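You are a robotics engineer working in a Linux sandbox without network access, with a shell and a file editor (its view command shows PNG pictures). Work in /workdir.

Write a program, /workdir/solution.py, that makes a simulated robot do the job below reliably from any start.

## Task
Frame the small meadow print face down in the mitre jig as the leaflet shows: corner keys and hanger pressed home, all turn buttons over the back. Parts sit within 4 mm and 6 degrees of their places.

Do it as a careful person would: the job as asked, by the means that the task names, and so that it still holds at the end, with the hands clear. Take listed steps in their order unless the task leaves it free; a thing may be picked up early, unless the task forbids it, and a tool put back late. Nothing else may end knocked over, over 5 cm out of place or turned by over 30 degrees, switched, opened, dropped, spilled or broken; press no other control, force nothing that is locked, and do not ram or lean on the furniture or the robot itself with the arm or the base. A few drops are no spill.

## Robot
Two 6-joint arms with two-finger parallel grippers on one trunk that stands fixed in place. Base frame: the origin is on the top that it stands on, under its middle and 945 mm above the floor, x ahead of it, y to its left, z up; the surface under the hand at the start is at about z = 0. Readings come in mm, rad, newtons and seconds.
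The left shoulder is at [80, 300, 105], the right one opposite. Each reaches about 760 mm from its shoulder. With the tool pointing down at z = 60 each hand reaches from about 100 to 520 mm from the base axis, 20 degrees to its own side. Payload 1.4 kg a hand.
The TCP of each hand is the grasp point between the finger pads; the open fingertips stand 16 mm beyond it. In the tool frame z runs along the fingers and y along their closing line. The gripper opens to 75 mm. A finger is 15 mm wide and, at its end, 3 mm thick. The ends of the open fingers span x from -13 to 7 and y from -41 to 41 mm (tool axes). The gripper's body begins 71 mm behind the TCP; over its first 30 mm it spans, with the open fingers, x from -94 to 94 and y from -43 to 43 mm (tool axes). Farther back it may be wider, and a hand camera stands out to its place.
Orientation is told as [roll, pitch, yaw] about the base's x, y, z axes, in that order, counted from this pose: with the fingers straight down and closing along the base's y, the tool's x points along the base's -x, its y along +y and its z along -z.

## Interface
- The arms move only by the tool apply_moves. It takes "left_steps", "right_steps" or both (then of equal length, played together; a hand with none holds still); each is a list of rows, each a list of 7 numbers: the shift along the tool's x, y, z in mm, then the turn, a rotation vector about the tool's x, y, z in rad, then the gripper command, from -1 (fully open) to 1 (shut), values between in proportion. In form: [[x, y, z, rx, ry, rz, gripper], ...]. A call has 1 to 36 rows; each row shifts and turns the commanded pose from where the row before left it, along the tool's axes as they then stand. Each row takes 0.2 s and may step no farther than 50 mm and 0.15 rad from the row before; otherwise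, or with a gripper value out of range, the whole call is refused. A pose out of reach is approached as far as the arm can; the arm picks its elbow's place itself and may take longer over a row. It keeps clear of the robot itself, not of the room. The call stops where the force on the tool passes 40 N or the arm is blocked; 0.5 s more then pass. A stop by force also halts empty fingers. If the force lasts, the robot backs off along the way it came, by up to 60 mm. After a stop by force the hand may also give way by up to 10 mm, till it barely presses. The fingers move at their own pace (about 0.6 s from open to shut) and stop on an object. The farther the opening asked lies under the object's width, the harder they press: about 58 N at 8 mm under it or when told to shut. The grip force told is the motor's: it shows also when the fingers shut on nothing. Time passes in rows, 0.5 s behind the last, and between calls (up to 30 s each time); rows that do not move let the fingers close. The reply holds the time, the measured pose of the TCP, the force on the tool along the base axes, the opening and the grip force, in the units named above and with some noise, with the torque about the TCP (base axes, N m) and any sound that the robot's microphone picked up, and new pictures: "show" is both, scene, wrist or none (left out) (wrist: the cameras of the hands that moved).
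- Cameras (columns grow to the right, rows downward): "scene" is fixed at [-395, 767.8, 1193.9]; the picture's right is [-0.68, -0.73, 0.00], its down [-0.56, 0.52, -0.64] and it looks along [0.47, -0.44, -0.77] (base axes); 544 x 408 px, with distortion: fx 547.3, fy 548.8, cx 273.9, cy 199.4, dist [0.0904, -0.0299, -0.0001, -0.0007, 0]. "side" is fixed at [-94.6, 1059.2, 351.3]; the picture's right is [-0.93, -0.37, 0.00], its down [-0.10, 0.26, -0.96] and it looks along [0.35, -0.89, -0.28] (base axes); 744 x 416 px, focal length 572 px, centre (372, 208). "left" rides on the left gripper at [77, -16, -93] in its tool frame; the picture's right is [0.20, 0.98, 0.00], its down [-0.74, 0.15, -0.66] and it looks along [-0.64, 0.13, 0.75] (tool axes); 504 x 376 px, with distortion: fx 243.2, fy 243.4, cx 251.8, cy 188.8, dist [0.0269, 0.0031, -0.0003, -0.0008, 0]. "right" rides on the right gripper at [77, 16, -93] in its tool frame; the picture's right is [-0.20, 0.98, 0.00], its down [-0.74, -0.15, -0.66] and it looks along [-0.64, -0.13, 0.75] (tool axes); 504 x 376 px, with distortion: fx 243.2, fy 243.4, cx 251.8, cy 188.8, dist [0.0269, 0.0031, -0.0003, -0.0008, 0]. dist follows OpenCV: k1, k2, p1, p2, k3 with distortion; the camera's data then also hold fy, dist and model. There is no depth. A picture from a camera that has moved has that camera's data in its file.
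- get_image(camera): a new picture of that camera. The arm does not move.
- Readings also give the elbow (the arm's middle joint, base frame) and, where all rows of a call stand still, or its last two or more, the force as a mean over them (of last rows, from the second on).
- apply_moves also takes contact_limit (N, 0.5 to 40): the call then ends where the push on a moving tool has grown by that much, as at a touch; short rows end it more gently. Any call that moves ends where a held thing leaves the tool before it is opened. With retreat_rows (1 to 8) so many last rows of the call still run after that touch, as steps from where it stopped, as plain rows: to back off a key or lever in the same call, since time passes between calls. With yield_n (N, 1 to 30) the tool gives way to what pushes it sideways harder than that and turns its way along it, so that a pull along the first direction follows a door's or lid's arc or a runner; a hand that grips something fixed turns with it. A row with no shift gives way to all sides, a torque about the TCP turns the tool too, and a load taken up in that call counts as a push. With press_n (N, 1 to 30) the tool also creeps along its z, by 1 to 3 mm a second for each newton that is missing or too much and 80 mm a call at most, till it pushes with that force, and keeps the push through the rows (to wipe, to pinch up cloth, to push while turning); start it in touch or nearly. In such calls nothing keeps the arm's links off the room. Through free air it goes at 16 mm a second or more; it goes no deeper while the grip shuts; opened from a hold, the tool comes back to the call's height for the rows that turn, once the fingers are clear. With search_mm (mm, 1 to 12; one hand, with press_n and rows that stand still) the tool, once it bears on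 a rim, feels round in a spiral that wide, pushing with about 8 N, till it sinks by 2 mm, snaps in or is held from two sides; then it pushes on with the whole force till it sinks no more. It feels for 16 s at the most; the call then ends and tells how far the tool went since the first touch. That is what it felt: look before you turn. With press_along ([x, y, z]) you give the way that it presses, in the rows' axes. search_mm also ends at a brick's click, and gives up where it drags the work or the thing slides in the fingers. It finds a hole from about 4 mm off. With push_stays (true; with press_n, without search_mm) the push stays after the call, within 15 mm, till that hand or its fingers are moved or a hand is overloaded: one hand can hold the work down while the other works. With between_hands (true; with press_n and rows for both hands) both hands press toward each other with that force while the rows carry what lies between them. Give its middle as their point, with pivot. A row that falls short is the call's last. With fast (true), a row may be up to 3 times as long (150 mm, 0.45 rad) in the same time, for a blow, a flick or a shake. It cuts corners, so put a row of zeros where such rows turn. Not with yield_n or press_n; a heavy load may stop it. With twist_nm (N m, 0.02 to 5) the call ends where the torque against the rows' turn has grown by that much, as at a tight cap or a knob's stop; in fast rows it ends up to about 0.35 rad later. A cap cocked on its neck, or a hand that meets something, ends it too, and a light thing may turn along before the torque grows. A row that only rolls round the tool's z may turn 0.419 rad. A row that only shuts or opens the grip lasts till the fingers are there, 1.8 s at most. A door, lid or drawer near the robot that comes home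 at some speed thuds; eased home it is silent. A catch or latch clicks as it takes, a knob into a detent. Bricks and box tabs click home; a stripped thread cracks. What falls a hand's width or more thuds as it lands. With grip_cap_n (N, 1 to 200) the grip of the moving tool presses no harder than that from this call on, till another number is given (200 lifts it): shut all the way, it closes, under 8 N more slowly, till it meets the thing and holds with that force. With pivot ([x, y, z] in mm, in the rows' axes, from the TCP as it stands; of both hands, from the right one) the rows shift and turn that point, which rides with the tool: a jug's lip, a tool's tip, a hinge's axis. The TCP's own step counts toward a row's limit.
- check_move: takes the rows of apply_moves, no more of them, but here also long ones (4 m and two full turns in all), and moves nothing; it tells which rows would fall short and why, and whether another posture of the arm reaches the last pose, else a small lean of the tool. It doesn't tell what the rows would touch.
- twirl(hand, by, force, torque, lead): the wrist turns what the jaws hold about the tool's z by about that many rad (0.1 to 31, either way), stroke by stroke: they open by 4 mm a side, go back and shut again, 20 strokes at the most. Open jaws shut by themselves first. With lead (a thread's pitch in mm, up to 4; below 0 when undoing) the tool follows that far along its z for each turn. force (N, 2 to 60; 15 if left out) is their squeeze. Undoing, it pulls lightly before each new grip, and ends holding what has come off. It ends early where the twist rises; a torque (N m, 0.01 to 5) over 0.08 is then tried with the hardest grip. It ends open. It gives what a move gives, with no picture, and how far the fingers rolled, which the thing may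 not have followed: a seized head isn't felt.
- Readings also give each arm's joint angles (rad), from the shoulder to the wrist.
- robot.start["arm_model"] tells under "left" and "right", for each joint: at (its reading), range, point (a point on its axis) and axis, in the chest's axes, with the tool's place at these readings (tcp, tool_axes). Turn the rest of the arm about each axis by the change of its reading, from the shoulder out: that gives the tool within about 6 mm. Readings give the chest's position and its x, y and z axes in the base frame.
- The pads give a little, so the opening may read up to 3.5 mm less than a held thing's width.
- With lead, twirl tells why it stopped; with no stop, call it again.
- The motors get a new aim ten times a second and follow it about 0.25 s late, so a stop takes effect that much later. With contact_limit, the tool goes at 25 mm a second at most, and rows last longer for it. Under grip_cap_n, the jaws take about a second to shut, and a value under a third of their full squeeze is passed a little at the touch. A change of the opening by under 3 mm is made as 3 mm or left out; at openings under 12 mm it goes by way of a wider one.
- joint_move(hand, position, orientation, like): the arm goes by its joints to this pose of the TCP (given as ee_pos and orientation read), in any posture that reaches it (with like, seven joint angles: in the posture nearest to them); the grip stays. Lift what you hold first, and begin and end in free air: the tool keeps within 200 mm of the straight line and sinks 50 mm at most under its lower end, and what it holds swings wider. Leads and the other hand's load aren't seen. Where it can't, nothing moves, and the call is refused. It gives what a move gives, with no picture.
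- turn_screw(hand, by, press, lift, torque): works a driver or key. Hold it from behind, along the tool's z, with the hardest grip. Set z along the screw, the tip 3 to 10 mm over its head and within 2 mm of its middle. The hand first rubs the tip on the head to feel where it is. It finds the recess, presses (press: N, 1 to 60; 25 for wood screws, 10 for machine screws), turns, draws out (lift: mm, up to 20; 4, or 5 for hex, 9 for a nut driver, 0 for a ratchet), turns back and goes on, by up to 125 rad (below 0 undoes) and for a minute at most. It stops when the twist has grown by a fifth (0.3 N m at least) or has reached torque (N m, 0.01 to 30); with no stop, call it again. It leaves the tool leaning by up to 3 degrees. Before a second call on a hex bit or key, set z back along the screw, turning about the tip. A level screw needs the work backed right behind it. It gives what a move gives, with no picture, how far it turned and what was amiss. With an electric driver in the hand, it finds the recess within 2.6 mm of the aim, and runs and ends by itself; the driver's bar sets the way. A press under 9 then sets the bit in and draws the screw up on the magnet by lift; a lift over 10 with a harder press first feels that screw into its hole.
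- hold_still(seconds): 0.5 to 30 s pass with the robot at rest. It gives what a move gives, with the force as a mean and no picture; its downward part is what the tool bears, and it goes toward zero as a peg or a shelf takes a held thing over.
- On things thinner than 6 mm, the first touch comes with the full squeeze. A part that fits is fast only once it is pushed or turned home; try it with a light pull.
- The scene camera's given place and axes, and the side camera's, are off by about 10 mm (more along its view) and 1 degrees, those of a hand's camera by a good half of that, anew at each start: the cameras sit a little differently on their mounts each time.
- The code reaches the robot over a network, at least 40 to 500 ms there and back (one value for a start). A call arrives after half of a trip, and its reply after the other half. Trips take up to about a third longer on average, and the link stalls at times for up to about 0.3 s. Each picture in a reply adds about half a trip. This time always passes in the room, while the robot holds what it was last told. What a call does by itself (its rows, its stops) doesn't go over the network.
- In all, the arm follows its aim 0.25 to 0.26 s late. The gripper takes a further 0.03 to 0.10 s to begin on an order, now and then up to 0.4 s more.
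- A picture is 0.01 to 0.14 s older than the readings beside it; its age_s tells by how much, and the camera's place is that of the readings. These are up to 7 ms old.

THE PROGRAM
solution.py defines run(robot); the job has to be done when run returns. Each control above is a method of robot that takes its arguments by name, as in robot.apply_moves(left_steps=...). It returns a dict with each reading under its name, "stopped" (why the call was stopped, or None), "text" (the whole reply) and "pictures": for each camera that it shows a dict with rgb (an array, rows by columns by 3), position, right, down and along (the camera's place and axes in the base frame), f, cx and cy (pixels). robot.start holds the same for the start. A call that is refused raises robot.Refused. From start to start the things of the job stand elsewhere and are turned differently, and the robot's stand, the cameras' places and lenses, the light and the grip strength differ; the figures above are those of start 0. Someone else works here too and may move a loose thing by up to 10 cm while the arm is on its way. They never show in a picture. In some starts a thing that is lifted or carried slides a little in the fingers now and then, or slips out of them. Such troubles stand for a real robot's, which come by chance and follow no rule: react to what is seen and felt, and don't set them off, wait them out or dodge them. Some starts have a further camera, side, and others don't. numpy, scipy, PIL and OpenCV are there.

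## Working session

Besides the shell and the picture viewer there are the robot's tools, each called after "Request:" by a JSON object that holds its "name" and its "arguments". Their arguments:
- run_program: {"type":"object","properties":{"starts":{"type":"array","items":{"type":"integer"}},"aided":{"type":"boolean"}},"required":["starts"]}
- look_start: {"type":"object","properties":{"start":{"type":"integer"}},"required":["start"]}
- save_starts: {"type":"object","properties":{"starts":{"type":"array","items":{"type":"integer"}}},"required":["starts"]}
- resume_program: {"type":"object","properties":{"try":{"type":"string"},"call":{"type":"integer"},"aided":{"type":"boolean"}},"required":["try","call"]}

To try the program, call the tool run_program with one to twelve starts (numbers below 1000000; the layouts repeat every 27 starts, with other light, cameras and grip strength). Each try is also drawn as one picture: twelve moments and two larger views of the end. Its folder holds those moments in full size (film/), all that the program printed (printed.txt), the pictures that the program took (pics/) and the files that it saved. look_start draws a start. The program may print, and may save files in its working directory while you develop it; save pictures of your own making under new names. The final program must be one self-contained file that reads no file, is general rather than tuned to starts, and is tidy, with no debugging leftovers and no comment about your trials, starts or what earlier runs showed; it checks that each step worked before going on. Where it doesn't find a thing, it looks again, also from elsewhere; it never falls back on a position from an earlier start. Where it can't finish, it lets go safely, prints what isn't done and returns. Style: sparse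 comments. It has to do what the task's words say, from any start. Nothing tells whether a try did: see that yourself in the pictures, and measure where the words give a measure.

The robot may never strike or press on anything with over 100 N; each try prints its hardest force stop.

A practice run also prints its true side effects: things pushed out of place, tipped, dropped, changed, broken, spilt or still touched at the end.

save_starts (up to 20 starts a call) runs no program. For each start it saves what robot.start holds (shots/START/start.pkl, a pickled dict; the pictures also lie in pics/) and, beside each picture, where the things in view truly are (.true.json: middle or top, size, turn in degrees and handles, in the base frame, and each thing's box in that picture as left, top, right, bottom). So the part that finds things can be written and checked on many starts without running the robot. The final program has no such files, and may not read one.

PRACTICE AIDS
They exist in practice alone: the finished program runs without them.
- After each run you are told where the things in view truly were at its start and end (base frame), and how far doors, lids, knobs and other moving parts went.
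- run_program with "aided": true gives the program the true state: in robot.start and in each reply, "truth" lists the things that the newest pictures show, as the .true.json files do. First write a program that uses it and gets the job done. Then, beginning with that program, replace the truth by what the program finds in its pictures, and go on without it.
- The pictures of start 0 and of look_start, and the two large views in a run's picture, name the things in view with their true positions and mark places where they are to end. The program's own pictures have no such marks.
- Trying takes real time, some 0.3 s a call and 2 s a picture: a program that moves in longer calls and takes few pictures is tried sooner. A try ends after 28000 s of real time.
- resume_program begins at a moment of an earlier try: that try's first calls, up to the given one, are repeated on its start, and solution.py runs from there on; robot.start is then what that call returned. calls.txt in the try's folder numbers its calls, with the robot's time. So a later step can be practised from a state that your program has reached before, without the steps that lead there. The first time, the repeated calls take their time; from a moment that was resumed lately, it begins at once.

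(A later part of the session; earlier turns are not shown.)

```bash
cd /workdir && cat src/a_geometry.py src/b_vision.py src/c_kinematics.py
```

```text
"""Frames the small meadow print face down in the mitre jig, as the leaflet shows.

Lengths are in mm, poses are 4 x 4 matrices in the base frame with z = 0 on the bench.
"""
import itertools

import cv2
import numpy as np
from scipy.spatial import ConvexHull
from scipy.spatial.transform import Rotation

# ---------------------------------------------------------------- geometry

norm = np.linalg.norm
rad = np.radians
DOWN = np.diag([-1., 1., -1.])
UP = np.array([0., 0., 1.])


class Failed(Exception):
    """A step did not work."""


def rot(v):
    return cv2.Rodrigues(np.array(v, float))[0]


def rotvec(R):
    return Rotation.from_matrix(R).as_rotvec()


def pose(p=(0, 0, 0), R=np.eye(3)):
    T = np.eye(4)
    T[:3, :3], T[:3, 3] = R, p
    return T


def inv(T):
    return pose(-T[:3, :3].T @ T[:3, 3], T[:3, :3].T)


def app(T, X):
    return np.asarray(X, float) @ T[:3, :3].T + T[:3, 3]


def twist(v):
    return pose(v[:3], rot(v[3:]))


def untwist(T):
    return np.r_[T[:3, 3], rotvec(T[:3, :3])]


def shift(x=0., y=0., z=0.):
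    return pose((x, y, z))


def turn(x=0., y=0., z=0.):
    """Turns by these degrees about x, then y, then z."""
    return pose(R=rot([0, 0, rad(z)]) @ rot([0, rad(y), 0]) @ rot([rad(x), 0, 0]))


def flat(x, y, z=0., yaw=0.):
    return shift(x, y, z) @ turn(z=yaw)


def yaw_of(T):
    return np.degrees(np.arctan2(T[1, 0], T[0, 0]))


def wrap(a, period=360.):
    return (a + period / 2) % period - period / 2


def downward(p, yaw=0., pitch=0., roll=0.):
    """Tool pose with the fingers down; pitch swings them away from the camera's side."""
    return pose(p) @ turn(roll, -pitch, yaw) @ pose(R=DOWN)


def blend(A, B, t):
    return pose(A[:3, 3] + t * (B[:3, 3] - A[:3, 3]), A[:3, :3] @ rot(t * rotvec(A[:3, :3].T @ B[:3, :3])))


def apart(A, B):
    """Distance and angle in degrees between two poses."""
    c = (np.trace(A[:3, :3].T @ B[:3, :3]) - 1) / 2
    return norm(A[:3, 3] - B[:3, 3]), np.degrees(np.arccos(np.clip(c, -1, 1)))


def ramp(x, a, b):
    return np.clip((x - a) / (b - a), 0, 1)


def robust_fit(fun, x, scale, prior, iters=3, weights=1.):
    """Gauss-Newton with Cauchy weights and a prior around zero; gives x, residuals, information."""
    for _ in range(iters):
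        r = fun(x)
        J = np.stack([(fun(x + e) - r) / 1e-4 for e in np.eye(len(x)) * 1e-4], 1)
        w = weights / (1 + (r / scale) ** 2)
        H = J.T @ (J * w[:, None])
        x = x - np.linalg.solve(H + np.diag(1 / prior ** 2), J.T @ (w * r) + x / prior ** 2)
    return x, fun(x), H


# ---------------------------------------------------------------- pictures and model fitting

def grab(im, uv):
    shape = uv.shape[:-1]
    uv = uv.reshape(shape[0], -1, 2).astype(np.float32)
    out = cv2.remap(im, uv[..., 0], uv[..., 1], cv2.INTER_LINEAR, borderMode=cv2.BORDER_REPLICATE)
    return out.reshape(shape + im.shape[2:])


def covered(D, balls):
    """Which rays from the origin meet one of these balls (x, y, z, radius)."""
    C = balls[:, :3]
    return (D @ C.T / norm(D, axis=-1)[..., None] > np.sqrt(np.maximum((C * C).sum(1) - balls[:, 3] ** 2, 0))).any(-1)


class Picture:
    """A hand camera's picture, with maps of how much each pixel looks like each material."""

    def __init__(self, data, mount, opening, T=np.eye(4)):
        self.f = np.array([data['f'], data.get('fy', data['f'])])
        self.c = np.array([data['cx'], data['cy']])
        self.k = np.array(data.get('dist', np.zeros(5)), float)
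        self.T, self.mount, self.opening = T, mount, opening
        self.im = data['rgb'].astype(np.float32)
        self.size = np.array(self.im.shape[1::-1])
        own = self.hand_mask()
        grey = np.median(self.im[cv2.erode(own, np.ones((15, 15))) > 0], 0) + 4
        self.hidden = cv2.dilate(own, np.ones((7, 7))).astype(np.float32)
        smooth = (cv2.GaussianBlur(self.im, (0, 0), .7) + 4) * grey.mean() / grey * [.985, .985, 1.03]
        r, g, b = np.log(smooth).transpose(2, 0, 1).astype(np.float32)
        self.red, self.warm, self.light = r - g, g - b, g - np.log(grey.mean())
        yellow = np.maximum(ramp(g - b, .42, .62) * ramp(r - g, .62, .52), ramp(g - b - 1.5 * abs(r - g), .1, .2)) * ramp(r - g, -.15, -.05)
        self.maps = {
            'blue': ramp(b - r, .2, .36),
            'yellow': yellow,
            'wood': ramp(r - g - .7 * np.clip(g - b, -.06, .1), .075, .155) * (1 - yellow),
            'finger': ramp(self.light, .62, .42) * ramp(np.hypot(r - g, g - b + .04), .2, .12),
        }
        self.maps['solid'] = self.maps['wood'] + yellow
        self.maps['metal'] = 1 - self.maps['solid']
        glare = ramp(cv2.GaussianBlur(self.im, (0, 0), .7).max(2), 205, 225) * ramp(g - b, -.02, .02)
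        self.maps['brass'] = np.maximum(yellow, glare * cv2.dilate(cv2.erode(yellow, np.ones((2, 2))), np.ones((25, 25))))

    def project(self, X):
        x, y = X[..., 0] / X[..., 2], X[..., 1] / X[..., 2]
        r, k = np.minimum(x * x + y * y, 3), self.k
        g = 1 + r * (k[0] + r * (k[1] + r * k[4]))
        return np.stack([x * g + 2 * k[2] * x * y + k[3] * (r + 2 * x * x),
                         y * g + k[2] * (r + 2 * y * y) + 2 * k[3] * x * y], -1) * self.f + self.c

    def ray(self, uv):
        uv = np.asarray(uv, float)
        X = np.concatenate([(uv - self.c) / self.f, np.ones(uv.shape[:-1] + (1,))], -1)
        for _ in range(4):
            X[..., :2] += (uv - self.project(X)) / self.f
        return X

    def on_level(self, uv, z):
        d = self.ray(uv) @ self.T[:3, :3].T
        return self.T[:3, 3] + d * ((z - self.T[2, 3]) / np.minimum(d[..., 2:], -1e-3))

    def pixels(self, X):
        """Pixels of points in the base frame, and which of them are in sight."""
        C = app(inv(self.T), X)
        front = C[..., 2] > 15
        C[..., 2] = np.maximum(C[..., 2], 15)
        uv = self.project(C)
        return uv, front & (uv > 3).all(-1) & (uv < self.size - 4).all(-1) & (grab(self.hidden, uv) < .5)

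    def read(self, image, X):
        uv, seen = self.pixels(X)
        return np.where(seen, grab(self.maps[image] if isinstance(image, str) else image, uv), np.nan)

    def hand_mask(self):
        mask = np.zeros(self.im.shape[:2], np.uint8)
        parts = [(P + [0, self.opening / 2, 0]) * [1, s, 1] for P in FINGER_PARTS for s in (1, -1)]
        parts.append(np.array([(x, y, z) for x, z in ((9, -58), (9, -90), (-60, -58), (-60, -100))
                               for y in (-self.opening / 2 - 27, self.opening / 2 + 27)]))
        for P in parts:
            uv = self.project(app(inv(self.mount), P))
            cv2.fillConvexPoly(mask, cv2.convexHull(uv.round().astype(np.int32)), 1)
        return mask

    def hide(self, balls):
        D = self.ray(np.stack(np.meshgrid(np.arange(2, self.size[0], 4), np.arange(2, self.size[1], 4)), -1))
        mask = covered(D, moved(inv(self.T), balls)).astype(np.float32)
        self.hidden = np.maximum(self.hidden, cv2.resize(mask, tuple(self.size)))

    def blobs(self, material, least):
        mask = (self.maps[material] > .5) & (self.hidden < .5)
        n, labels, stats, _ = cv2.connectedComponentsWithStats(mask.astype(np.uint8))
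        return [np.argwhere(labels == i)[:, ::-1].astype(float) for i in range(1, n) if stats[i, 4] >= least]


def hull(V):
    e = ConvexHull(V).equations
    return e[np.unique(e.round(4), axis=0, return_index=True)[1]]


def cast(H, origin, D, grow=0.):
    """Distance along each ray to a convex solid."""
    d = D @ H[:, :3].T
    t = -(H[:, :3] @ origin + H[:, 3] - grow) / np.where(abs(d) < 1e-9, 1e-9, d)
    near, far = np.where(d < 0, t, -np.inf).max(-1), np.where(d >= 0, t, np.inf).min(-1)
    return np.where((near < far) & (near > 0), near, np.inf)


def ring(points, z):
    return [(x, y, z) for x, y in points]


def rect(x0, x1, y0, y1, inset=0.):
    (x0, x1), (y0, y1) = sorted((x0, x1)), sorted((y0, y1))
    return [(x0 + inset, y0 + inset), (x1 - inset, y0 + inset), (x1 - inset, y1 - inset), (x0 + inset, y1 - inset)]


def circle(r, x=0., y=0., n=16):
    return [(x + r * np.cos(a), y + r * np.sin(a)) for a in np.arange(n) * 2 * np.pi / n]


def prism(points, z0, z1):
    return ring(points, z0), ring(points, z1)


class Shape:
    """Convex solids of known materials; their outlines are what is matched in pictures."""

    def __init__(self):
        self.edges, self.kinds, self.solids = np.zeros((0, 2, 3)), np.array([], str), []

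    def add(self, material, *rings, edges=True):
        rings = [np.array(r, float) for r in rings]
        self.solids.append((hull(np.vstack(rings)), material))
        if edges:
            E = [(r[i - 1], r[i]) for r in rings for i in range(len(r))]
            E += [pair for a, b in zip(rings, rings[1:]) for pair in zip(a, b)]
            self.edges = np.concatenate([self.edges, [e for e in E if norm(e[1] - e[0]) > .1]])
            self.kinds = np.concatenate([self.kinds, [material] * (len(self.edges) - len(self.kinds))])
        return self

    def join(self, other, T=np.eye(4), edges=True):
        self.solids += [(H @ inv(T), m) for H, m in other.solids]
        if edges:
            self.edges = np.concatenate([self.edges, app(T, other.edges)])
            self.kinds = np.concatenate([self.kinds, other.kinds])
        return self

    def among(self, T, others):
        """This shape at T, together with the solids of other (shape, pose) pairs that may hide it."""
        scene = Shape().join(self)
        for shape, at in others:
            scene.join(shape, inv(T) @ at, False)
        return scene

    def seen_material(self, T, D):
        """Material met by camera rays D; T takes the shape into the camera's frame."""
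        origin, D = inv(T)[:3, 3], D @ T[:3, :3]
        depth = [cast(H, origin, D) for H, _ in self.solids] + [np.full(len(D), 1e9)]
        return np.array([m for _, m in self.solids] + ['none'])[np.argmin(depth, 0)]

    def outline(self, pic, T, gap=3.):
        """Visible points where a material ends: points, pixels, outward normals, their edges' numbers."""
        ends = app(T, self.edges)
        ends[..., 2] = np.maximum(ends[..., 2], 15)
        count = np.clip(norm(pic.project(ends[:, 1]) - pic.project(ends[:, 0]), axis=1) / gap, 1, 100).astype(int)
        i = np.repeat(np.arange(len(count)), count)
        t = np.concatenate([(np.arange(n) + .5) / n for n in count])
        along = self.edges[i, 1] - self.edges[i, 0]
        X = self.edges[i, 0] + along * t[:, None]
        C = app(T, X)
        C[:, 2] = np.maximum(C[:, 2], 1)
        uv = pic.project(C)
        d = pic.project(C + along @ T[:3, :3].T * 1e-4) - uv
        N = d[:, ::-1] * [1, -1] / (norm(d, axis=1)[:, None] + 1e-12)
        ok = (C[:, 2] > 15) & (uv > 4).all(1) & (uv < pic.size - 5).all(1) & (grab(pic.hidden, uv) < .5)
        origin = inv(T)[:3, 3]
        depth = norm(X - origin, axis=1)
        for H, _ in self.solids:
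            ok[ok] = cast(H, origin, (X[ok] - origin) / depth[ok, None], -.03) > depth[ok] - .4
        X, uv, N, i = X[ok], uv[ok], N[ok], i[ok]
        a, b, far_a, far_b = [self.seen_material(T, pic.ray(uv + k * N)) == self.kinds[i] for k in (-.3, .3, -2, 2)]
        ok = (a != b) & (far_a == a) & (far_b == b)
        return X[ok], uv[ok], (N * np.where(a, 1, -1)[:, None])[ok], i[ok]


def find_edges(pic, uv, N, kinds, reach, avoid_hand=True):
    """Seeks along each normal for the step at which the material ends."""
    ks = np.arange(-reach - 3, reach + 3.01, .5)
    P = uv[:, None] + ks[None, :, None] * N[:, None]
    side = N[:, None, ::-1] * [1, -1]
    colour = (grab(pic.im, P) + grab(pic.im, P + side) + grab(pic.im, P - side)) / 3
    step = norm(colour[:, 8:-4] - colour[:, 4:-8], axis=2)
    inside = np.zeros(P.shape[:2], np.float32)
    for kind in set(kinds):
        inside[kinds == kind] = grab(pic.maps[kind], P[kinds == kind]) if kind in pic.maps else -.1 * ks
    score = np.sqrt(step) * np.clip(inside[:, 2:-10] - inside[:, 11:-1], 0, 1) * np.exp(-.5 * (ks[6:-6] / reach) ** 2)
    if avoid_hand:
        score *= grab(pic.hidden, P[:, 6:-6]) < .5
    score[:, 1:-1] *= (step[:, 1:-1] >= step[:, 2:]) & (step[:, 1:-1] > step[:, :-2])
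    k, j = score[:, 1:-1].argmax(1) + 1, np.arange(len(uv))
    a, b, c = step[j, k - 1], step[j, k], step[j, k + 1]
    offset = ks[6:-6][k] + np.clip(.25 * (a - c) / np.minimum(a - 2 * b + c, -1e-6), -.5, .5)
    return score[j, k] > 1.3, uv + offset[:, None] * N


class Fit:
    """Pose of a shape in some pictures; slack is the expected error in x, y, z (mm) and about them (degrees)."""

    def __init__(self, pics, shape, T, slack, reaches=(10, 6, 3, 2)):
        slack = np.r_[slack[:3], rad(slack[3:])]
        free = slack > 0
        x = np.zeros(free.sum())
        self.T, self.share, self.count = T, 0., 0

        def posed(x):
            v = np.zeros(6)
            v[free] = x
            return T @ twist(v)

        for reach in reaches:
            found, sought, met, weights = [], [], [], []
            for pic in pics:
                X, uv, N, i = shape.outline(pic, inv(pic.T) @ posed(x))
                if len(X):
                    kinds = shape.kinds[i]
                    ok, at = find_edges(pic, uv, N, kinds, reach)
                    weights += list(1 / (.1 * np.bincount(i[ok])[i[ok]] + .2))  # the points of one edge err together
                    found.append((pic, inv(pic.T), X[ok], N[ok], at[ok]))
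                    sought += list(kinds)
                    met += list(kinds[ok])
            if sum(len(f[2]) for f in found) < 8:
                self.share, self.count = 0., 0
                return

            def errors(x):
                P = posed(x)
                return np.concatenate([((pic.project(app(C @ P, X)) - at) * N).sum(1) for pic, C, X, N, at in found])

            x, r, self.information = robust_fit(errors, x, reach / 4, slack[free], weights=np.array(weights))
            self.T, self.count = posed(x), int((abs(r) < 1).sum())
            met = np.array(met)[abs(r) < 1]
            self.share = min([self.count / len(sought)] + [((met == k).sum() + 8) / sought.count(k) + .1 for k in set(sought)])


def best_fit(pics, shape, starts, slack, reaches=(6, 4, 3, 2), good=.85):
    """The first good fit from these starting poses, or else the best."""
    best = None
    for T in starts:
        fit = Fit(pics, shape, T, slack, reaches)
        best = fit if best is None or fit.share > best.share + .02 else best
        if best.share > good:
            break
    return best


# ---------------------------------------------------------------- the gripper as its camera sees it

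FINGER_OUTER = np.array([(5.2, 3.67, 12.1), (5.4, 7.49, -10.4), (5.4, 8.59, -14.4), (5.7, 17.86, -37), (5.2, 24, -50.8)])
FINGER_INNER = np.array([(3.5, .56, 15.2), (-5.7, .6, 15.5), (-9.5, .59, 11.9), (-18.7, .5, .9), (-34.5, 1.56, -16.6),
                         (-50.3, 2.6, -34.7)])
FINGER_PARTS = [np.array([(5.5, 0, 16), (-6, 0, 16), (5.5, 3, 16), (-6, 3, 16), (5.5, 0, -14), (5.5, 8.6, -14),
                          (-32, 1, -14), (-32, 6, -14)]),
                np.array([(5.5, 0, -14), (5.5, 8.6, -14), (-32, 1, -14), (5.5, 1, -62), (5.5, 25, -62), (5.5, 24, -50),
                          (-72, 3, -58)])]
TIP = 16.


def nominal_mount(side):
    along = np.array([-.644, .133 * side, .753])
    right = np.array([along[1], -along[0], 0]) / norm(along[:2])
    along /= norm(along)
    return pose((77, -16 * side, -93), np.stack([right, np.cross(along, right), along], 1))


def fit_mount(pics, side):
    """The camera's pose on the gripper, from the outlines of the empty fingers."""
    x, t = np.zeros(6), (np.arange(12)[:, None] + .5) / 12
    for reach in (45, 30, 20, 10, 5, 3, 2):
        found, T = [], inv(nominal_mount(side) @ twist(x))
        for pic, sign, (line, out) in itertools.product(pics, (1, -1), ((FINGER_OUTER, 1), (FINGER_INNER, -1))):
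            line = (line + [0, pic.opening / 2, 0]) * [1, sign, 1]
            X = np.vstack([a + (b - a) * t for a, b in zip(line, line[1:])])
            uv = pic.project(app(T, X))
            d = pic.project(app(T, X + np.repeat(np.diff(line, axis=0), len(t), 0) * 1e-3)) - uv
            N = d[:, ::-1] * [1, -1] / norm(d, axis=1)[:, None]
            N *= np.sign(N[:, :1]) * sign * out
            ok, at = find_edges(pic, uv, N, np.full(len(X), 'finger'), reach, False)
            ok &= (at > 2).all(1) & (at < pic.size - 3).all(1)
            found.append((pic, X[ok], N[ok], at[ok]))

        def errors(x):
            T = inv(nominal_mount(side) @ twist(x))
            return np.concatenate([((pic.project(app(T, X)) - at) * N).sum(1) for pic, X, N, at in found])

        x, r, H = robust_fit(errors, x, reach / 4, np.r_[[6.] * 3, [.015] * 3] / max(1, reach / 5))
    return nominal_mount(side) @ twist(x), (abs(r) < 1).sum() / (216 * len(pics))


# ---------------------------------------------------------------- kinematics

UPPER, FORE, BEND = 264., np.hypot(245, 60), np.arctan2(60, 245)
WRIST_TO_TCP = np.array([44., 0., 166.3])
LOW = np.array([-2.4, -1.45, .5, -1.5, -1.5, -2.03])
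HIGH = np.array([2.4, 2., 2.95, 1.5, 1.5, 2.03])


def joints_for(side, T):
    """Joint angles of an ideal arm at a tool pose; None beyond its reach."""
    R = T[:3, :3]
    w = T[:3, 3] - R @ WRIST_TO_TCP - [60, 300 * side, 105]
    azimuth = np.arctan2(w[1], w[0])
    R = rot([0, 0, -azimuth]) @ R
    swing, pitch = np.arcsin(np.clip(R[1, 2], -1, 1)), np.arctan2(R[0, 2], -R[2, 2])
    M = (rot([0, -pitch, 0]) @ rot([swing, 0, 0]) @ DOWN).T @ R
    r, h = np.hypot(w[0], w[1]) - 20 - 74 * np.sin(pitch), w[2] + 74 * np.cos(pitch)
    c = (UPPER ** 2 + r * r + h * h - FORE ** 2) / (2 * UPPER * np.hypot(r, h))
    if abs(c) > 1:
        return None
    shoulder = np.arctan2(r, h) - np.arccos(c)
    elbow = np.arctan2(r - UPPER * np.sin(shoulder), h - UPPER * np.cos(shoulder)) + BEND - shoulder
    return np.array([azimuth, shoulder, elbow, np.pi - pitch - shoulder - elbow, swing, np.arctan2(M[1, 0], M[0, 0])])


def chain(side, q):
    """Tool pose of an ideal arm, and a point on and the direction of each joint's axis."""
    Z = rot([0, 0, q[0]])
    foot, f = np.array([60., 300 * side, 105]), q[1] + q[2] - BEND
    shoulder = foot + Z[:, 0] * 20
    elbow = shoulder + UPPER * (Z[:, 0] * np.sin(q[1]) + UP * np.cos(q[1]))
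    wrist = elbow + FORE * (Z[:, 0] * np.sin(f) + UP * np.cos(f))
    B = Z @ rot([0, q[1] + q[2] + q[3] - np.pi, 0])
    centre = wrist - 74 * B[:, 2]
    R = B @ rot([q[4], 0, 0]) @ DOWN @ rot([0, 0, q[5]])
    return (pose(centre + R @ WRIST_TO_TCP, R), np.array([foot, shoulder, elbow, wrist, centre, centre]),
            np.array([UP, Z[:, 1], Z[:, 1], Z[:, 1], B[:, 0], R[:, 2]]))


def gravity(side, q):
    T, P, A = chain(side, q)
    places = np.array([P[0], (P[1] + P[2]) / 2, (P[2] + P[3]) / 2, P[3] + .74 * (P[4] - P[3]) + 30 * A[4], P[4],
                       app(T, (-35, 0, -90))])
    weights = np.triu(np.tile([0, .0144, .0096, .0046, .0039, .0059], (6, 1)))
    lever = weights @ places - weights.sum(1)[:, None] * P
    return lever[:, 0] * A[:, 1] - lever[:, 1] * A[:, 0]


def margin(q):
    return -1. if q is None else min((q - LOW).min(), (HIGH - q).min())


class Calibration:
    """How the true tool pose follows from the motors: offsets, sag, play, and the arm's and tool's seats."""
    MEAN = np.r_[np.zeros(6), rad([0, .035, .02, .4, .55, 0]), rad([-.14, -.04, -.02, -.03, -.05, -.05]), np.zeros(6),
                 0, 0, .7, 0, 0, 0]
    SPREAD = np.r_[[.05] * 6, rad([.01, .03, .04, .25, .25, .2]), [rad(.03)] * 6,
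                   1.5, 1.5, 1.5, .01, .01, 1e-5, .4, .25, .4, .002, .003, .002]

    def __init__(self, side, x=np.zeros(30)):
        self.side, self.x = side, x
        v = self.MEAN + x * self.SPREAD
        self.offset, self.sag, self.play = v[:6], v[6:12], v[12:18]
        self.base, self.tool = pose(R=rot(v[21:24])), twist(v[24:])
        home = downward((400, 300 * side, 125))
        self.base[:3, 3] = home[:3, 3] + v[18:21] - self.pose(joints_for(side, home))[:3, 3]

    def pose(self, q, way=0., load=None):
        load = gravity(self.side, q) if load is None else load
        return self.base @ chain(self.side, q + self.offset + self.sag * load + self.play * way)[0] @ self.tool

    def joints(self, T, way=0.):
        q = joints_for(self.side, inv(self.base) @ T @ inv(self.tool))
        if q is not None:
            q = q - self.offset - self.play * way
            return q - self.sag * gravity(self.side, q)


def fit_calibration(views, jig, x):
    """Both arms' calibrations and the jig's pose; a view is (side, joints, way, jig in the tool's frame)."""
    loads = [gravity(side, q) for side, q, *_ in views]

    def unpack(x):
        return {1: Calibration(1, x[3:33]), -1: Calibration(-1, x[33:])}, jig @ flat(x[0] * 40, x[1] * 40, 0, x[2] * 8)

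    def errors(x):
        arms, J = unpack(x)
        out = []
        for (side, q, way, seen), load in zip(views, loads):
            E = inv(J) @ arms[side].pose(q, way, load) @ seen
            out += [E[:3, 3] / .3, (E - E.T)[[2, 0, 1], [1, 2, 0]] / rad(.16)]
        return np.concatenate(out)

    x = robust_fit(errors, x, 1e3, np.ones(63), 1)[0]
    x = robust_fit(errors, x, 4., np.ones(63), 2)[0]
    return x, *unpack(x)
```

```bash
cd /workdir && cat src/d_models.py src/e_arm.py
```

```text
# ---------------------------------------------------------------- the kit

JIG_LEVEL = 12.
PLATE_TOP = 5.1
DEPTH, LIP = 22., 8.
LENGTHS = {'short': 178., 'long': 229.}
PIVOTS = {'short': (0.,), 'long': (-40., 40.)}
SIDES = {'right': ('short', flat(0, -99.5, 0, 0)), 'far': ('long', flat(74, 0, 0, 90)),
         'near': ('long', flat(-74, 0, 0, -90)), 'left': ('short', flat(0, 99.5, 0, 180))}
SHEET = 63.5, 89.
THICKNESS = {'glazing': 2., 'mount': 2., 'print': 2., 'foam': 5., 'back': 3.}
RACK_SLOTS = {'print': 72.9, 'glazing': 36.9, 'foam': -.5, 'mount': -35.5, 'back': -71.8}
CORNERS = [flat(a * 74.6, b * 100.1, 0, -45 * a * b) for a in (1, -1) for b in (1, -1)]


def jig_shape():
    """Origin on the jig's floor, x along its arrow."""
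    plate = (-58.6, 58.6, -84.05, 84.05)
    shape = Shape().add('blue', *prism(rect(*plate), 0, 1.6), ring(rect(*plate, 3.3), PLATE_TOP))
    for a, b in itertools.product((1, -1), repeat=2):
        for r in (a * 89.5, a * 103.5, b * 70, b * 129), (a * 44.5, a * 89.5, b * 115, b * 129):
            shape.add('blue', *prism(rect(*r), 0, 6.8), ring(rect(*r, 3.2), 10))
    for part in [(29.1, 0), (-3.4, 29.3), (-3.4, -29.3)], rect(-29.05, -3.4, -9.85, 9.85):
        shape.add('yellow', *prism(part, PLATE_TOP, PLATE_TOP + .1))
    return shape


def mitred(kind, y0, y1):
    half = LENGTHS[kind] / 2 - 15
    return [(y0 - half, y0), (half - y0, y0), (half - y1, y1), (y1 - half, y1)]


def moulding_shape(kind, buttons=True):
    """Origin under its middle, y towards the rebate."""
    shape = Shape().add('wood', *prism(mitred(kind, -15, 9), 0, DEPTH)).add('wood', *prism(mitred(kind, 9, 15), 0, LIP))
    for x in PIVOTS[kind] if buttons else ():
        shape.join(BUTTON, shift(x, 2, DEPTH))
    return shape


def key_shape():
    """Origin under its middle, x along it."""
    shape = Shape()
    for a in (1, -1):
        shape.add('brass', ring([(0, -2), (a * 8.8, -4.2), (a * 8.8, 4.2), (0, 2)], 0),
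                  *prism([(0, -3.1), (a * 10, -5.5), (a * 10, 5.5), (0, 3.1)], 3, 16))
    return shape


def sheet_shape(name):
    """Origin in the middle of its face, x towards its top, z through it to its back."""
    w, h = SHEET
    parts = [(-w, w, -h, h)] if name != 'mount' else [(-w, w, 66, h), (-w, w, -h, -66), (41.3, w, -66, 66), (-w, -41.3, -66, 66)]
    shape = Shape()
    for part in parts:
        shape.add(name, *prism(rect(*part), 0, THICKNESS[name]))
    return shape


def in_rack(name):
    return pose((0, RACK_SLOTS[name] + THICKNESS[name] / 2, 6 + SHEET[0]), np.array([[0., -1, 0], [0, 0, -1], [1, 0, 0]]))


JIG = jig_shape()
BUTTON = Shape().add('brass', *prism(rect(-4.5, 20, -4.9, 4.9), 0, 2)).add('brass', *prism(rect(8, 20, -1.5, 1.5), 2, 12))
MOULDINGS = {kind: moulding_shape(kind) for kind in LENGTHS}
KEY = key_shape()
KEY_SLOT = Shape()
for end in 10.2, -10.2:
    KEY_SLOT.add('slot', *prism([(0, -3.4), (end, -5.75), (end, 5.75), (0, 3.4)], DEPTH, DEPTH + .1))
HOLDER = Shape().add('holder', *prism(rect(-60, 60, -94.5, 94.5), 0, 26))
SHEETS = {name: sheet_shape(name) for name in THICKNESS}
POST, POST_AT = Shape().add('metal', *prism(circle(3.87), 4.9, 5)), 22.
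HANGER = Shape().add('brass', *prism(circle(9.05), 0, 9)).add('brass', *prism(rect(6, 27.9, -7.7, 7.7), 0, 2))
HANGER.add('hole', *prism(circle(4.2), 9, 9.05)).add('hole', *prism(circle(3.95, 19.8), 2, 2.05))


# ---------------------------------------------------------------- moving an arm

FRICTION = np.array([4.2, 15, 6, 7.5, 7.5, 7]) / 1000
SCATTER = np.array([1.2, 3, 6, 4, 2, 2]) / 1000
OPEN = 75.


class Slipped(Failed):
    """The held thing left the fingers."""


class Short(Failed):
    """An arm fell short of a pose."""


def box(T, x0, x1, y0, y1, z0, z1):
    """An obstacle: the pose of its middle, inverted, and its half sizes."""
    low, high = np.array([x0, y0, z0]), np.array([x1, y1, z1])
    return inv(T @ pose((low + high) / 2)), abs(high - low) / 2


def box_gaps(balls, boxes):
    """Least distance from balls (x, y, z, radius) to each box."""
    M, half = np.array([b[0] for b in boxes]), np.array([b[1] for b in boxes])
    d = abs(balls[:, :3] @ M[:, :3, :3].transpose(0, 2, 1) + M[:, None, :3, 3]) - half[:, None]
    return (norm(np.maximum(d, 0), axis=2) + np.minimum(d.max(2), 0) - balls[:, 3]).min(1)


def ball_gap(a, b):
    return (norm(a[:, None, :3] - b[None, :, :3], axis=2) - a[:, 3:] - b[:, 3]).min()


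def beads(points, radius, step):
    """Balls along a polyline."""
    points = np.array(points, float)
    P = np.vstack([np.linspace(a, b, int(norm(b - a) / step) + 2) for a, b in zip(points, points[1:])])
    return np.c_[P, np.full(len(P), radius)]


def moved(T, balls):
    return np.c_[app(T, balls[:, :3]), balls[:, 3]]


FINGER_BALLS = np.vstack([beads([(4, 1.5, -58), (4, 1.5, 14.5), (-5, 1.5, 14.5), (-33, 3, -16), (-78, 5, -60)], 1.5, 11),
                          beads([(4, 3, 3), (4, 7, -14), (4, 23, -52), (4, 23, -66), (-75, 20, -66)], 1.5, 14)])


class Arm:
    def __init__(self, job, name):
        self.job, self.name, self.side = job, name, 1 if name == 'left' else -1
        self.cal, self.mount = Calibration(self.side), nominal_mount(self.side)
        self.fix, self.way, self.droop, self.q = np.eye(4), np.zeros(6), np.zeros(6), None
        self.gap, self.load, self.hold = OPEN, None, np.eye(4)
        self.update(job.robot.start)
        self.aim, self.aim_known = self.read, False
        self.body = np.array([(x, y, -82, 24) for x in (-72, -40, -8) for y in (-22, 22)] +
                             [(-44, 0, -118, 34), (77, -16 * self.side, -97, 21), (35, -8 * self.side, -105, 16)], float)

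    def update(self, reply):
        self.read = pose(reply[self.name + '_ee_pos'], Rotation.from_euler('xyz', reply[self.name + '_orientation']).as_matrix() @ DOWN)
        q = joints_for(self.side, self.read)
        if self.q is not None:
            self.way = np.clip(self.way + (q - self.q) / .0024, -1, 1)
        self.q, self.opening = q, reply[self.name + '_opening']
        self.force = np.array(reply[self.name + '_contact_force'])

    @property
    def T(self):
        return self.fix @ self.cal.pose(self.q, self.way)

    @property
    def other(self):
        return self.job.right if self.side > 0 else self.job.left

    def joints(self, T, way=0.):
        return self.cal.joints(inv(self.fix) @ T, way)

    # clearance

    def hand_balls(self, gap=None):
        fingers = FINGER_BALLS + [0, (self.gap if gap is None else gap) / 2, 0, 0]
        return np.vstack([fingers, fingers * [1, -1, 1, 1], self.body])

    def balls(self, q, gap=None, loaded=True):
        T, P, A = chain(self.side, q + self.cal.offset)
        links = [np.c_[np.linspace(P[1], P[2], 5), [45] * 5], np.c_[np.linspace(P[2], P[3], 6), [50, 45, 40, 36, 36, 40]],
                 [(*P[4], 36), (*(P[4] + 48 * A[4]), 36), (*(P[3] + 40 * A[4]), 32)]]
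        hand = self.hand_balls(gap)
        if loaded and self.load:
            hand = np.vstack([hand, moved(self.hold, self.load.kind.balls)])
        return moved(self.fix @ self.cal.base, np.vstack([moved(T, hand)] + links))

    def clearance(self, q, gap=None, skip=(), other=True):
        """Least distance from the arm and its load to the room, the robot's mast and the other arm."""
        if margin(q) < 0:
            return -np.inf
        B, skip = self.balls(q, gap), (*skip, self.load)
        least = min(box_gaps(B, [b for name, b in self.job.obstacles.items() if name not in skip]).min(),
                    (norm(B[:, :2], axis=1) - B[:, 3]).min() - 65,
                    ball_gap(B[:-14], np.array([(60, 300 * self.side, z, 62) for z in (20, 70, 115)])))
        return min(least, ball_gap(B, self.other.balls(self.other.q)) - 10) if other else least

    def room(self, T, gap=None, skip=(), other=False):
        return self.clearance(self.joints(T), gap, skip, other)

    # rows

    def send(self, aims, gap=None, **options):
        """Plays these commanded poses; gives the reply."""
        self.gap = self.gap if gap is None else gap
        grip = float(np.clip(1 - 2 * self.gap / OPEN, -1, 1))
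        path = [self.aim]
        for aim in aims:
            distance, angle = apart(path[-1], aim)
            n, last = int(max(distance / 45, angle / 8)) + 1, path[-1]
            path += [blend(last, aim, (i + 1) / n) for i in range(n)]
        rows = [[*map(float, untwist(inv(a) @ b)), grip] for a, b in zip(path, path[1:])]
        for i in range(0, len(rows), 36):
            reply = self.job.call('apply_moves', **{self.name + '_steps': rows[i:i + 36]}, **options)
            short = any('reach' in key for key in reply)
            if reply['stopped'] or short:
                self.aim, self.aim_known = self.read, False
                raise Short(f"the {self.name} arm was stopped: {reply['stopped'] or 'out of reach'}")
        self.aim = path[-1]
        return reply

    def aim_at(self, q):
        return chain(self.side, np.clip(q, LOW - .03, HIGH + .03))[0]

    def lag(self):
        """How far each joint's command leads it, beyond what holds it against gravity."""
        return joints_for(self.side, self.aim) - self.q - self.droop

    def follow(self, qs, learn=True, **options):
        """Goes through these joint angles, leading each joint by its friction."""
        lead, aims, first, last = np.clip(self.lag() / FRICTION, -1, 1), [], self.q, self.q
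        for q in qs:
            lead = np.clip(lead + (q - last) / .002, -1, 1)
            aims.append(self.aim_at(q + self.droop + lead * FRICTION))
            last = q
        reply = self.send(aims + aims[-1:], **options)
        if learn and not options:
            self.droop = self.droop + .4 * (abs(self.q - first) > .015) * np.clip(self.lag() - lead * FRICTION, -.02, .02)
        return reply

    def settle(self, T, across=.5, height=.8, angle=.8, point=(0, 0, TIP), tries=14):
        """Brings a point of the tool to its place in small steps, by the joints that are likeliest to get it there."""
        weights = 1 / np.r_[across, across, height, [rad(angle)] * 3]
        for _ in range(tries):
            now = self.T
            e = np.r_[app(T, point) - app(now, point), rotvec(T[:3, :3] @ now[:3, :3].T)] * weights
            if max(norm(e[:2]), abs(e[2]), norm(e[3:])) < 1:
                return True
            ideal, P, A = chain(self.side, self.q + self.cal.offset)
            J = np.c_[np.cross(A, app(ideal, point) - P), A].T * weights[:, None]
            options = []
            for used in list(itertools.product((False, True), repeat=6))[1:]:
                dq = np.zeros(6)
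                dq[list(used)] = np.linalg.lstsq(J[:, used], e, rcond=None)[0]
                scatter = np.minimum(SCATTER, .4 * SCATTER + .4 * abs(dq)) * used
                options.append((norm(e - J @ dq) ** 2 + norm(J * scatter) ** 2, dq))
            dq = min(options, key=lambda o: o[0])[1]
            lag, sign = self.lag(), np.sign(dq)
            lag = np.where(dq == 0, lag, sign * np.clip(lag * sign, .8 * FRICTION, FRICTION + .02))
            self.send([self.aim_at(self.q + self.droop + lag + dq)] * 2)
        return False

    def wiggle(self, T, radius, turns=2, start=None):
        """Circles on the way to a pose, so that friction holds neither the joints nor a part that is being set in."""
        angles = np.arange(8 * turns + 3) * np.pi / 4
        radii = radius * np.minimum(1, np.minimum(angles + .8, angles[-1] - angles) / 2.3)
        centres = [T if start is None else blend(start, T, t) for t in ramp(angles, 0, angles[-8])]
        qs = [self.joints(shift(r * np.cos(a), r * np.sin(a)) @ centre) for r, a, centre in zip(radii, angles, centres)]
        if min(map(margin, qs)) < -.03:
            return self.move(T)
        self.send([self.aim_at(q + self.droop) for q in qs])

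    def line(self, T, step=25., start=None):
        start = self.T if start is None else start
        distance, angle = apart(start, T)
        n = int(max(distance / step, angle / min(6, step / 2))) + 1
        return [self.joints(blend(start, T, (i + 1) / n)) for i in range(n)]

    def move(self, T, step=15., **options):
        """Straight to a pose, without looking for obstacles."""
        qs = self.line(T, step)
        if min(map(margin, qs)) < -.03:
            raise Failed(f'the {self.name} arm cannot reach')
        return self.follow(qs, **options)

    def above(self, T, height):
        """The pose so much higher, leaning forward where the arm is at its end."""
        heading = rad(self.heading_to(T[:3, 3]))
        for lean in range(0, 50, 4):
            goal = pose(T[:3, 3] + UP * height, rot(rad(lean) * np.array([np.sin(heading), -np.cos(heading), 0])) @ T[:3, :3])
            if margin(self.joints(goal)) > .01:
                return goal
        raise Failed(f'the {self.name} arm cannot rise')

    def lift(self, height, step=15.):
        first = shift(z=min(height, 25)) @ self.T
        if height > 25 and margin(self.joints(first)) > 0:
            return self.follow(self.line(first, step) + self.line(self.above(self.T, height), step, first))
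        return self.move(self.above(self.T, height), step)

    def fingers(self, gap):
        self.send([self.aim] * 3, gap)

    def push(self, force):
        """Bears down till something snaps home or the force is reached, and comes back; tells whether it snapped."""
        start, depth, snapped = self.aim, 0., False
        while not snapped and self.force[2] < force and depth < 85:
            depth += np.clip((force - self.force[2]) / 1.2, 3, 12)
            snapped = 'snap' in (self.send([shift(z=-depth) @ start] * 3).get('heard') or '')
            say('push', depth, self.force, app(self.T, (0, 0, TIP)), snapped)
        self.send([shift(z=-depth * t) @ start for t in (.7, .4, .1)])
        return snapped

    def renew_aim(self):
        """A stop or a push leaves the commanded pose unknown; this sets it anew, in free air."""
        if not self.aim_known:
            angles = Rotation.from_matrix(self.read[:3, :3] @ DOWN).as_euler('xyz')
            aim = self.read
            self.job.call('joint_move', hand=self.name, position=aim[:3, 3].tolist(), orientation=angles.tolist(),
                          like=self.job.reply[self.name + '_joint angles'])
            self.aim, self.aim_known = aim, True

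    # planning

    def between(self, a, b):
        n = int(max(abs(b - a).max() / .09, apart(chain(self.side, a)[0], chain(self.side, b)[0])[0] / 28)) + 1
        return [a + (b - a) * (i + 1) / n for i in range(n)]

    def route(self, goal, skip=()):
        """Legs of joint angles that lead to the goal, clear of everything."""
        start = self.q
        ends = self.clearance(np.clip(start, LOW, HIGH), skip=skip), self.clearance(goal, skip=skip)
        if ends[1] < 0:
            raise Failed(f'the {self.name} arm has no room at its goal')
        near = [chain(self.side, q)[0][:3, 3] for q in (start, goal)]

        def free(qs):
            for q in qs:
                if margin(q) < -.035:
                    return False
                p = chain(self.side, q)[0][:3, 3]
                need = min([18] + [e - 3 + .15 * norm(p - at) for e, at in zip(ends, near)])
                if self.clearance(np.clip(q, LOW, HIGH), skip=skip) < need:
                    return False
            return True

        line = self.line(self.fix @ self.cal.pose(goal))
        if free(line) and abs(np.diff([start] + line, axis=0)).max() < .3:
            return [line]
        if free(self.between(start, goal)):
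            return [self.between(start, goal)]
        trees = [(start, None)], [(goal, None)]
        for i in range(1500):
            spread = .15 + i / 400
            target = np.clip(start + (goal - start) * self.job.random.random() +
                             self.job.random.normal(0, spread, 6) * [1, .8, .8, 1, .6, 1], LOW + .12, HIGH - .12)
            joined = []
            for tree in trees:
                node = min(tree, key=lambda n: norm(n[0] - target))
                if free(self.between(node[0], target)[::-1]):
                    tree.append((target, node))
                    joined.append(tree[-1])
            if len(joined) == 2:
                path = []
                for node in joined:
                    path.reverse()
                    while node:
                        path.append(node[0])
                        node = node[1]
                legs, i = [], 0
                while i < len(path) - 1:
                    j = next(j for j in range(len(path) - 1, i, -1) if j <= i + 1 or free(self.between(path[i], path[j])))
                    legs.append(self.between(path[i], path[j]))
                    i = j
                return legs
        raise Failed(f'the {self.name} arm finds no way')

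    def travel(self, T, skip=()):
        if apart(self.T, T)[0] > 90:
            self.fix = np.eye(4)
        if self.other.in_way(self, T):
            self.other.park()
        self.go(self.joints(T), skip)

    def go(self, q, skip=()):
        for last in False, False, True:
            try:
                self.renew_aim()
                for leg in self.route(q, skip):
                    self.follow(leg)
                return
            except Short:
                if last:
                    raise

    def in_way(self, mover, T):
        if self.load is not None or margin(mover.joints(T)) < 0:
            return False
        return ball_gap(mover.balls(mover.joints(T)), self.balls(self.q)) < 60

    def park(self):
        q = np.array([.3 * self.side, -.55, 1.85, 1.35, 0, 0])
        if abs(self.q - q).max() > .1:
            self.go(q)

    # looking

    def look(self):
        self.send([self.aim])
        data = self.job.call('get_image', camera=self.name)['pictures'][self.name]
        pic = Picture(data, self.mount, self.opening, self.T @ self.mount)
        pic.data, self.picture = data, pic
        pic.hide(np.vstack([self.balls(self.q)[-14:], self.other.balls(self.other.q, loaded=False)]))
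        return pic

    def viewpoint(self, target, distance, heading, tilt, roll=0., ahead=20.):
        """Tool pose whose camera has the target this far off, in the free part of its picture."""
        R = downward((0, 0, 0), heading, tilt, roll)[:3, :3]
        ray = R @ np.array([-np.sin(rad(ahead)), .06 * self.side, np.cos(rad(ahead))])
        return pose(np.asarray(target) - ray * distance - R @ self.mount[:3, 3], R)

    def heading_to(self, p):
        return np.degrees(np.arctan2(p[1] - 300 * self.side, p[0] - 60))

    def view(self, target, distance, heading=None, tilt=0., ahead=20.):
        """Goes to the nearest possible viewpoint to the one asked for, and takes a picture."""
        self.gap = self.gap if self.load else OPEN
        heading = self.heading_to(target) if heading is None else heading
        options = itertools.product((0, 15, -15, 30, -30, 50, -50, 75, -75, 105, -105, 180), (0, -15, 10, 20, 32, 45),
                                    (0, 25, 55, 90), (0, -12, 12))
        for dh, dt, dd, da in sorted(options, key=lambda o: abs(o[0]) + 2 * abs(o[1]) + .7 * o[2] + 1.5 * abs(o[3])):
            T = self.viewpoint(target, distance + dd, heading + dh, tilt + dt, 0, ahead + da)
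            if margin(self.joints(T)) > .03 and self.room(T, other=self.other.load is not None) > 14:
                self.travel(T)
                return self.job.look(self)
        raise Failed(f'the {self.name} arm cannot look there')
```

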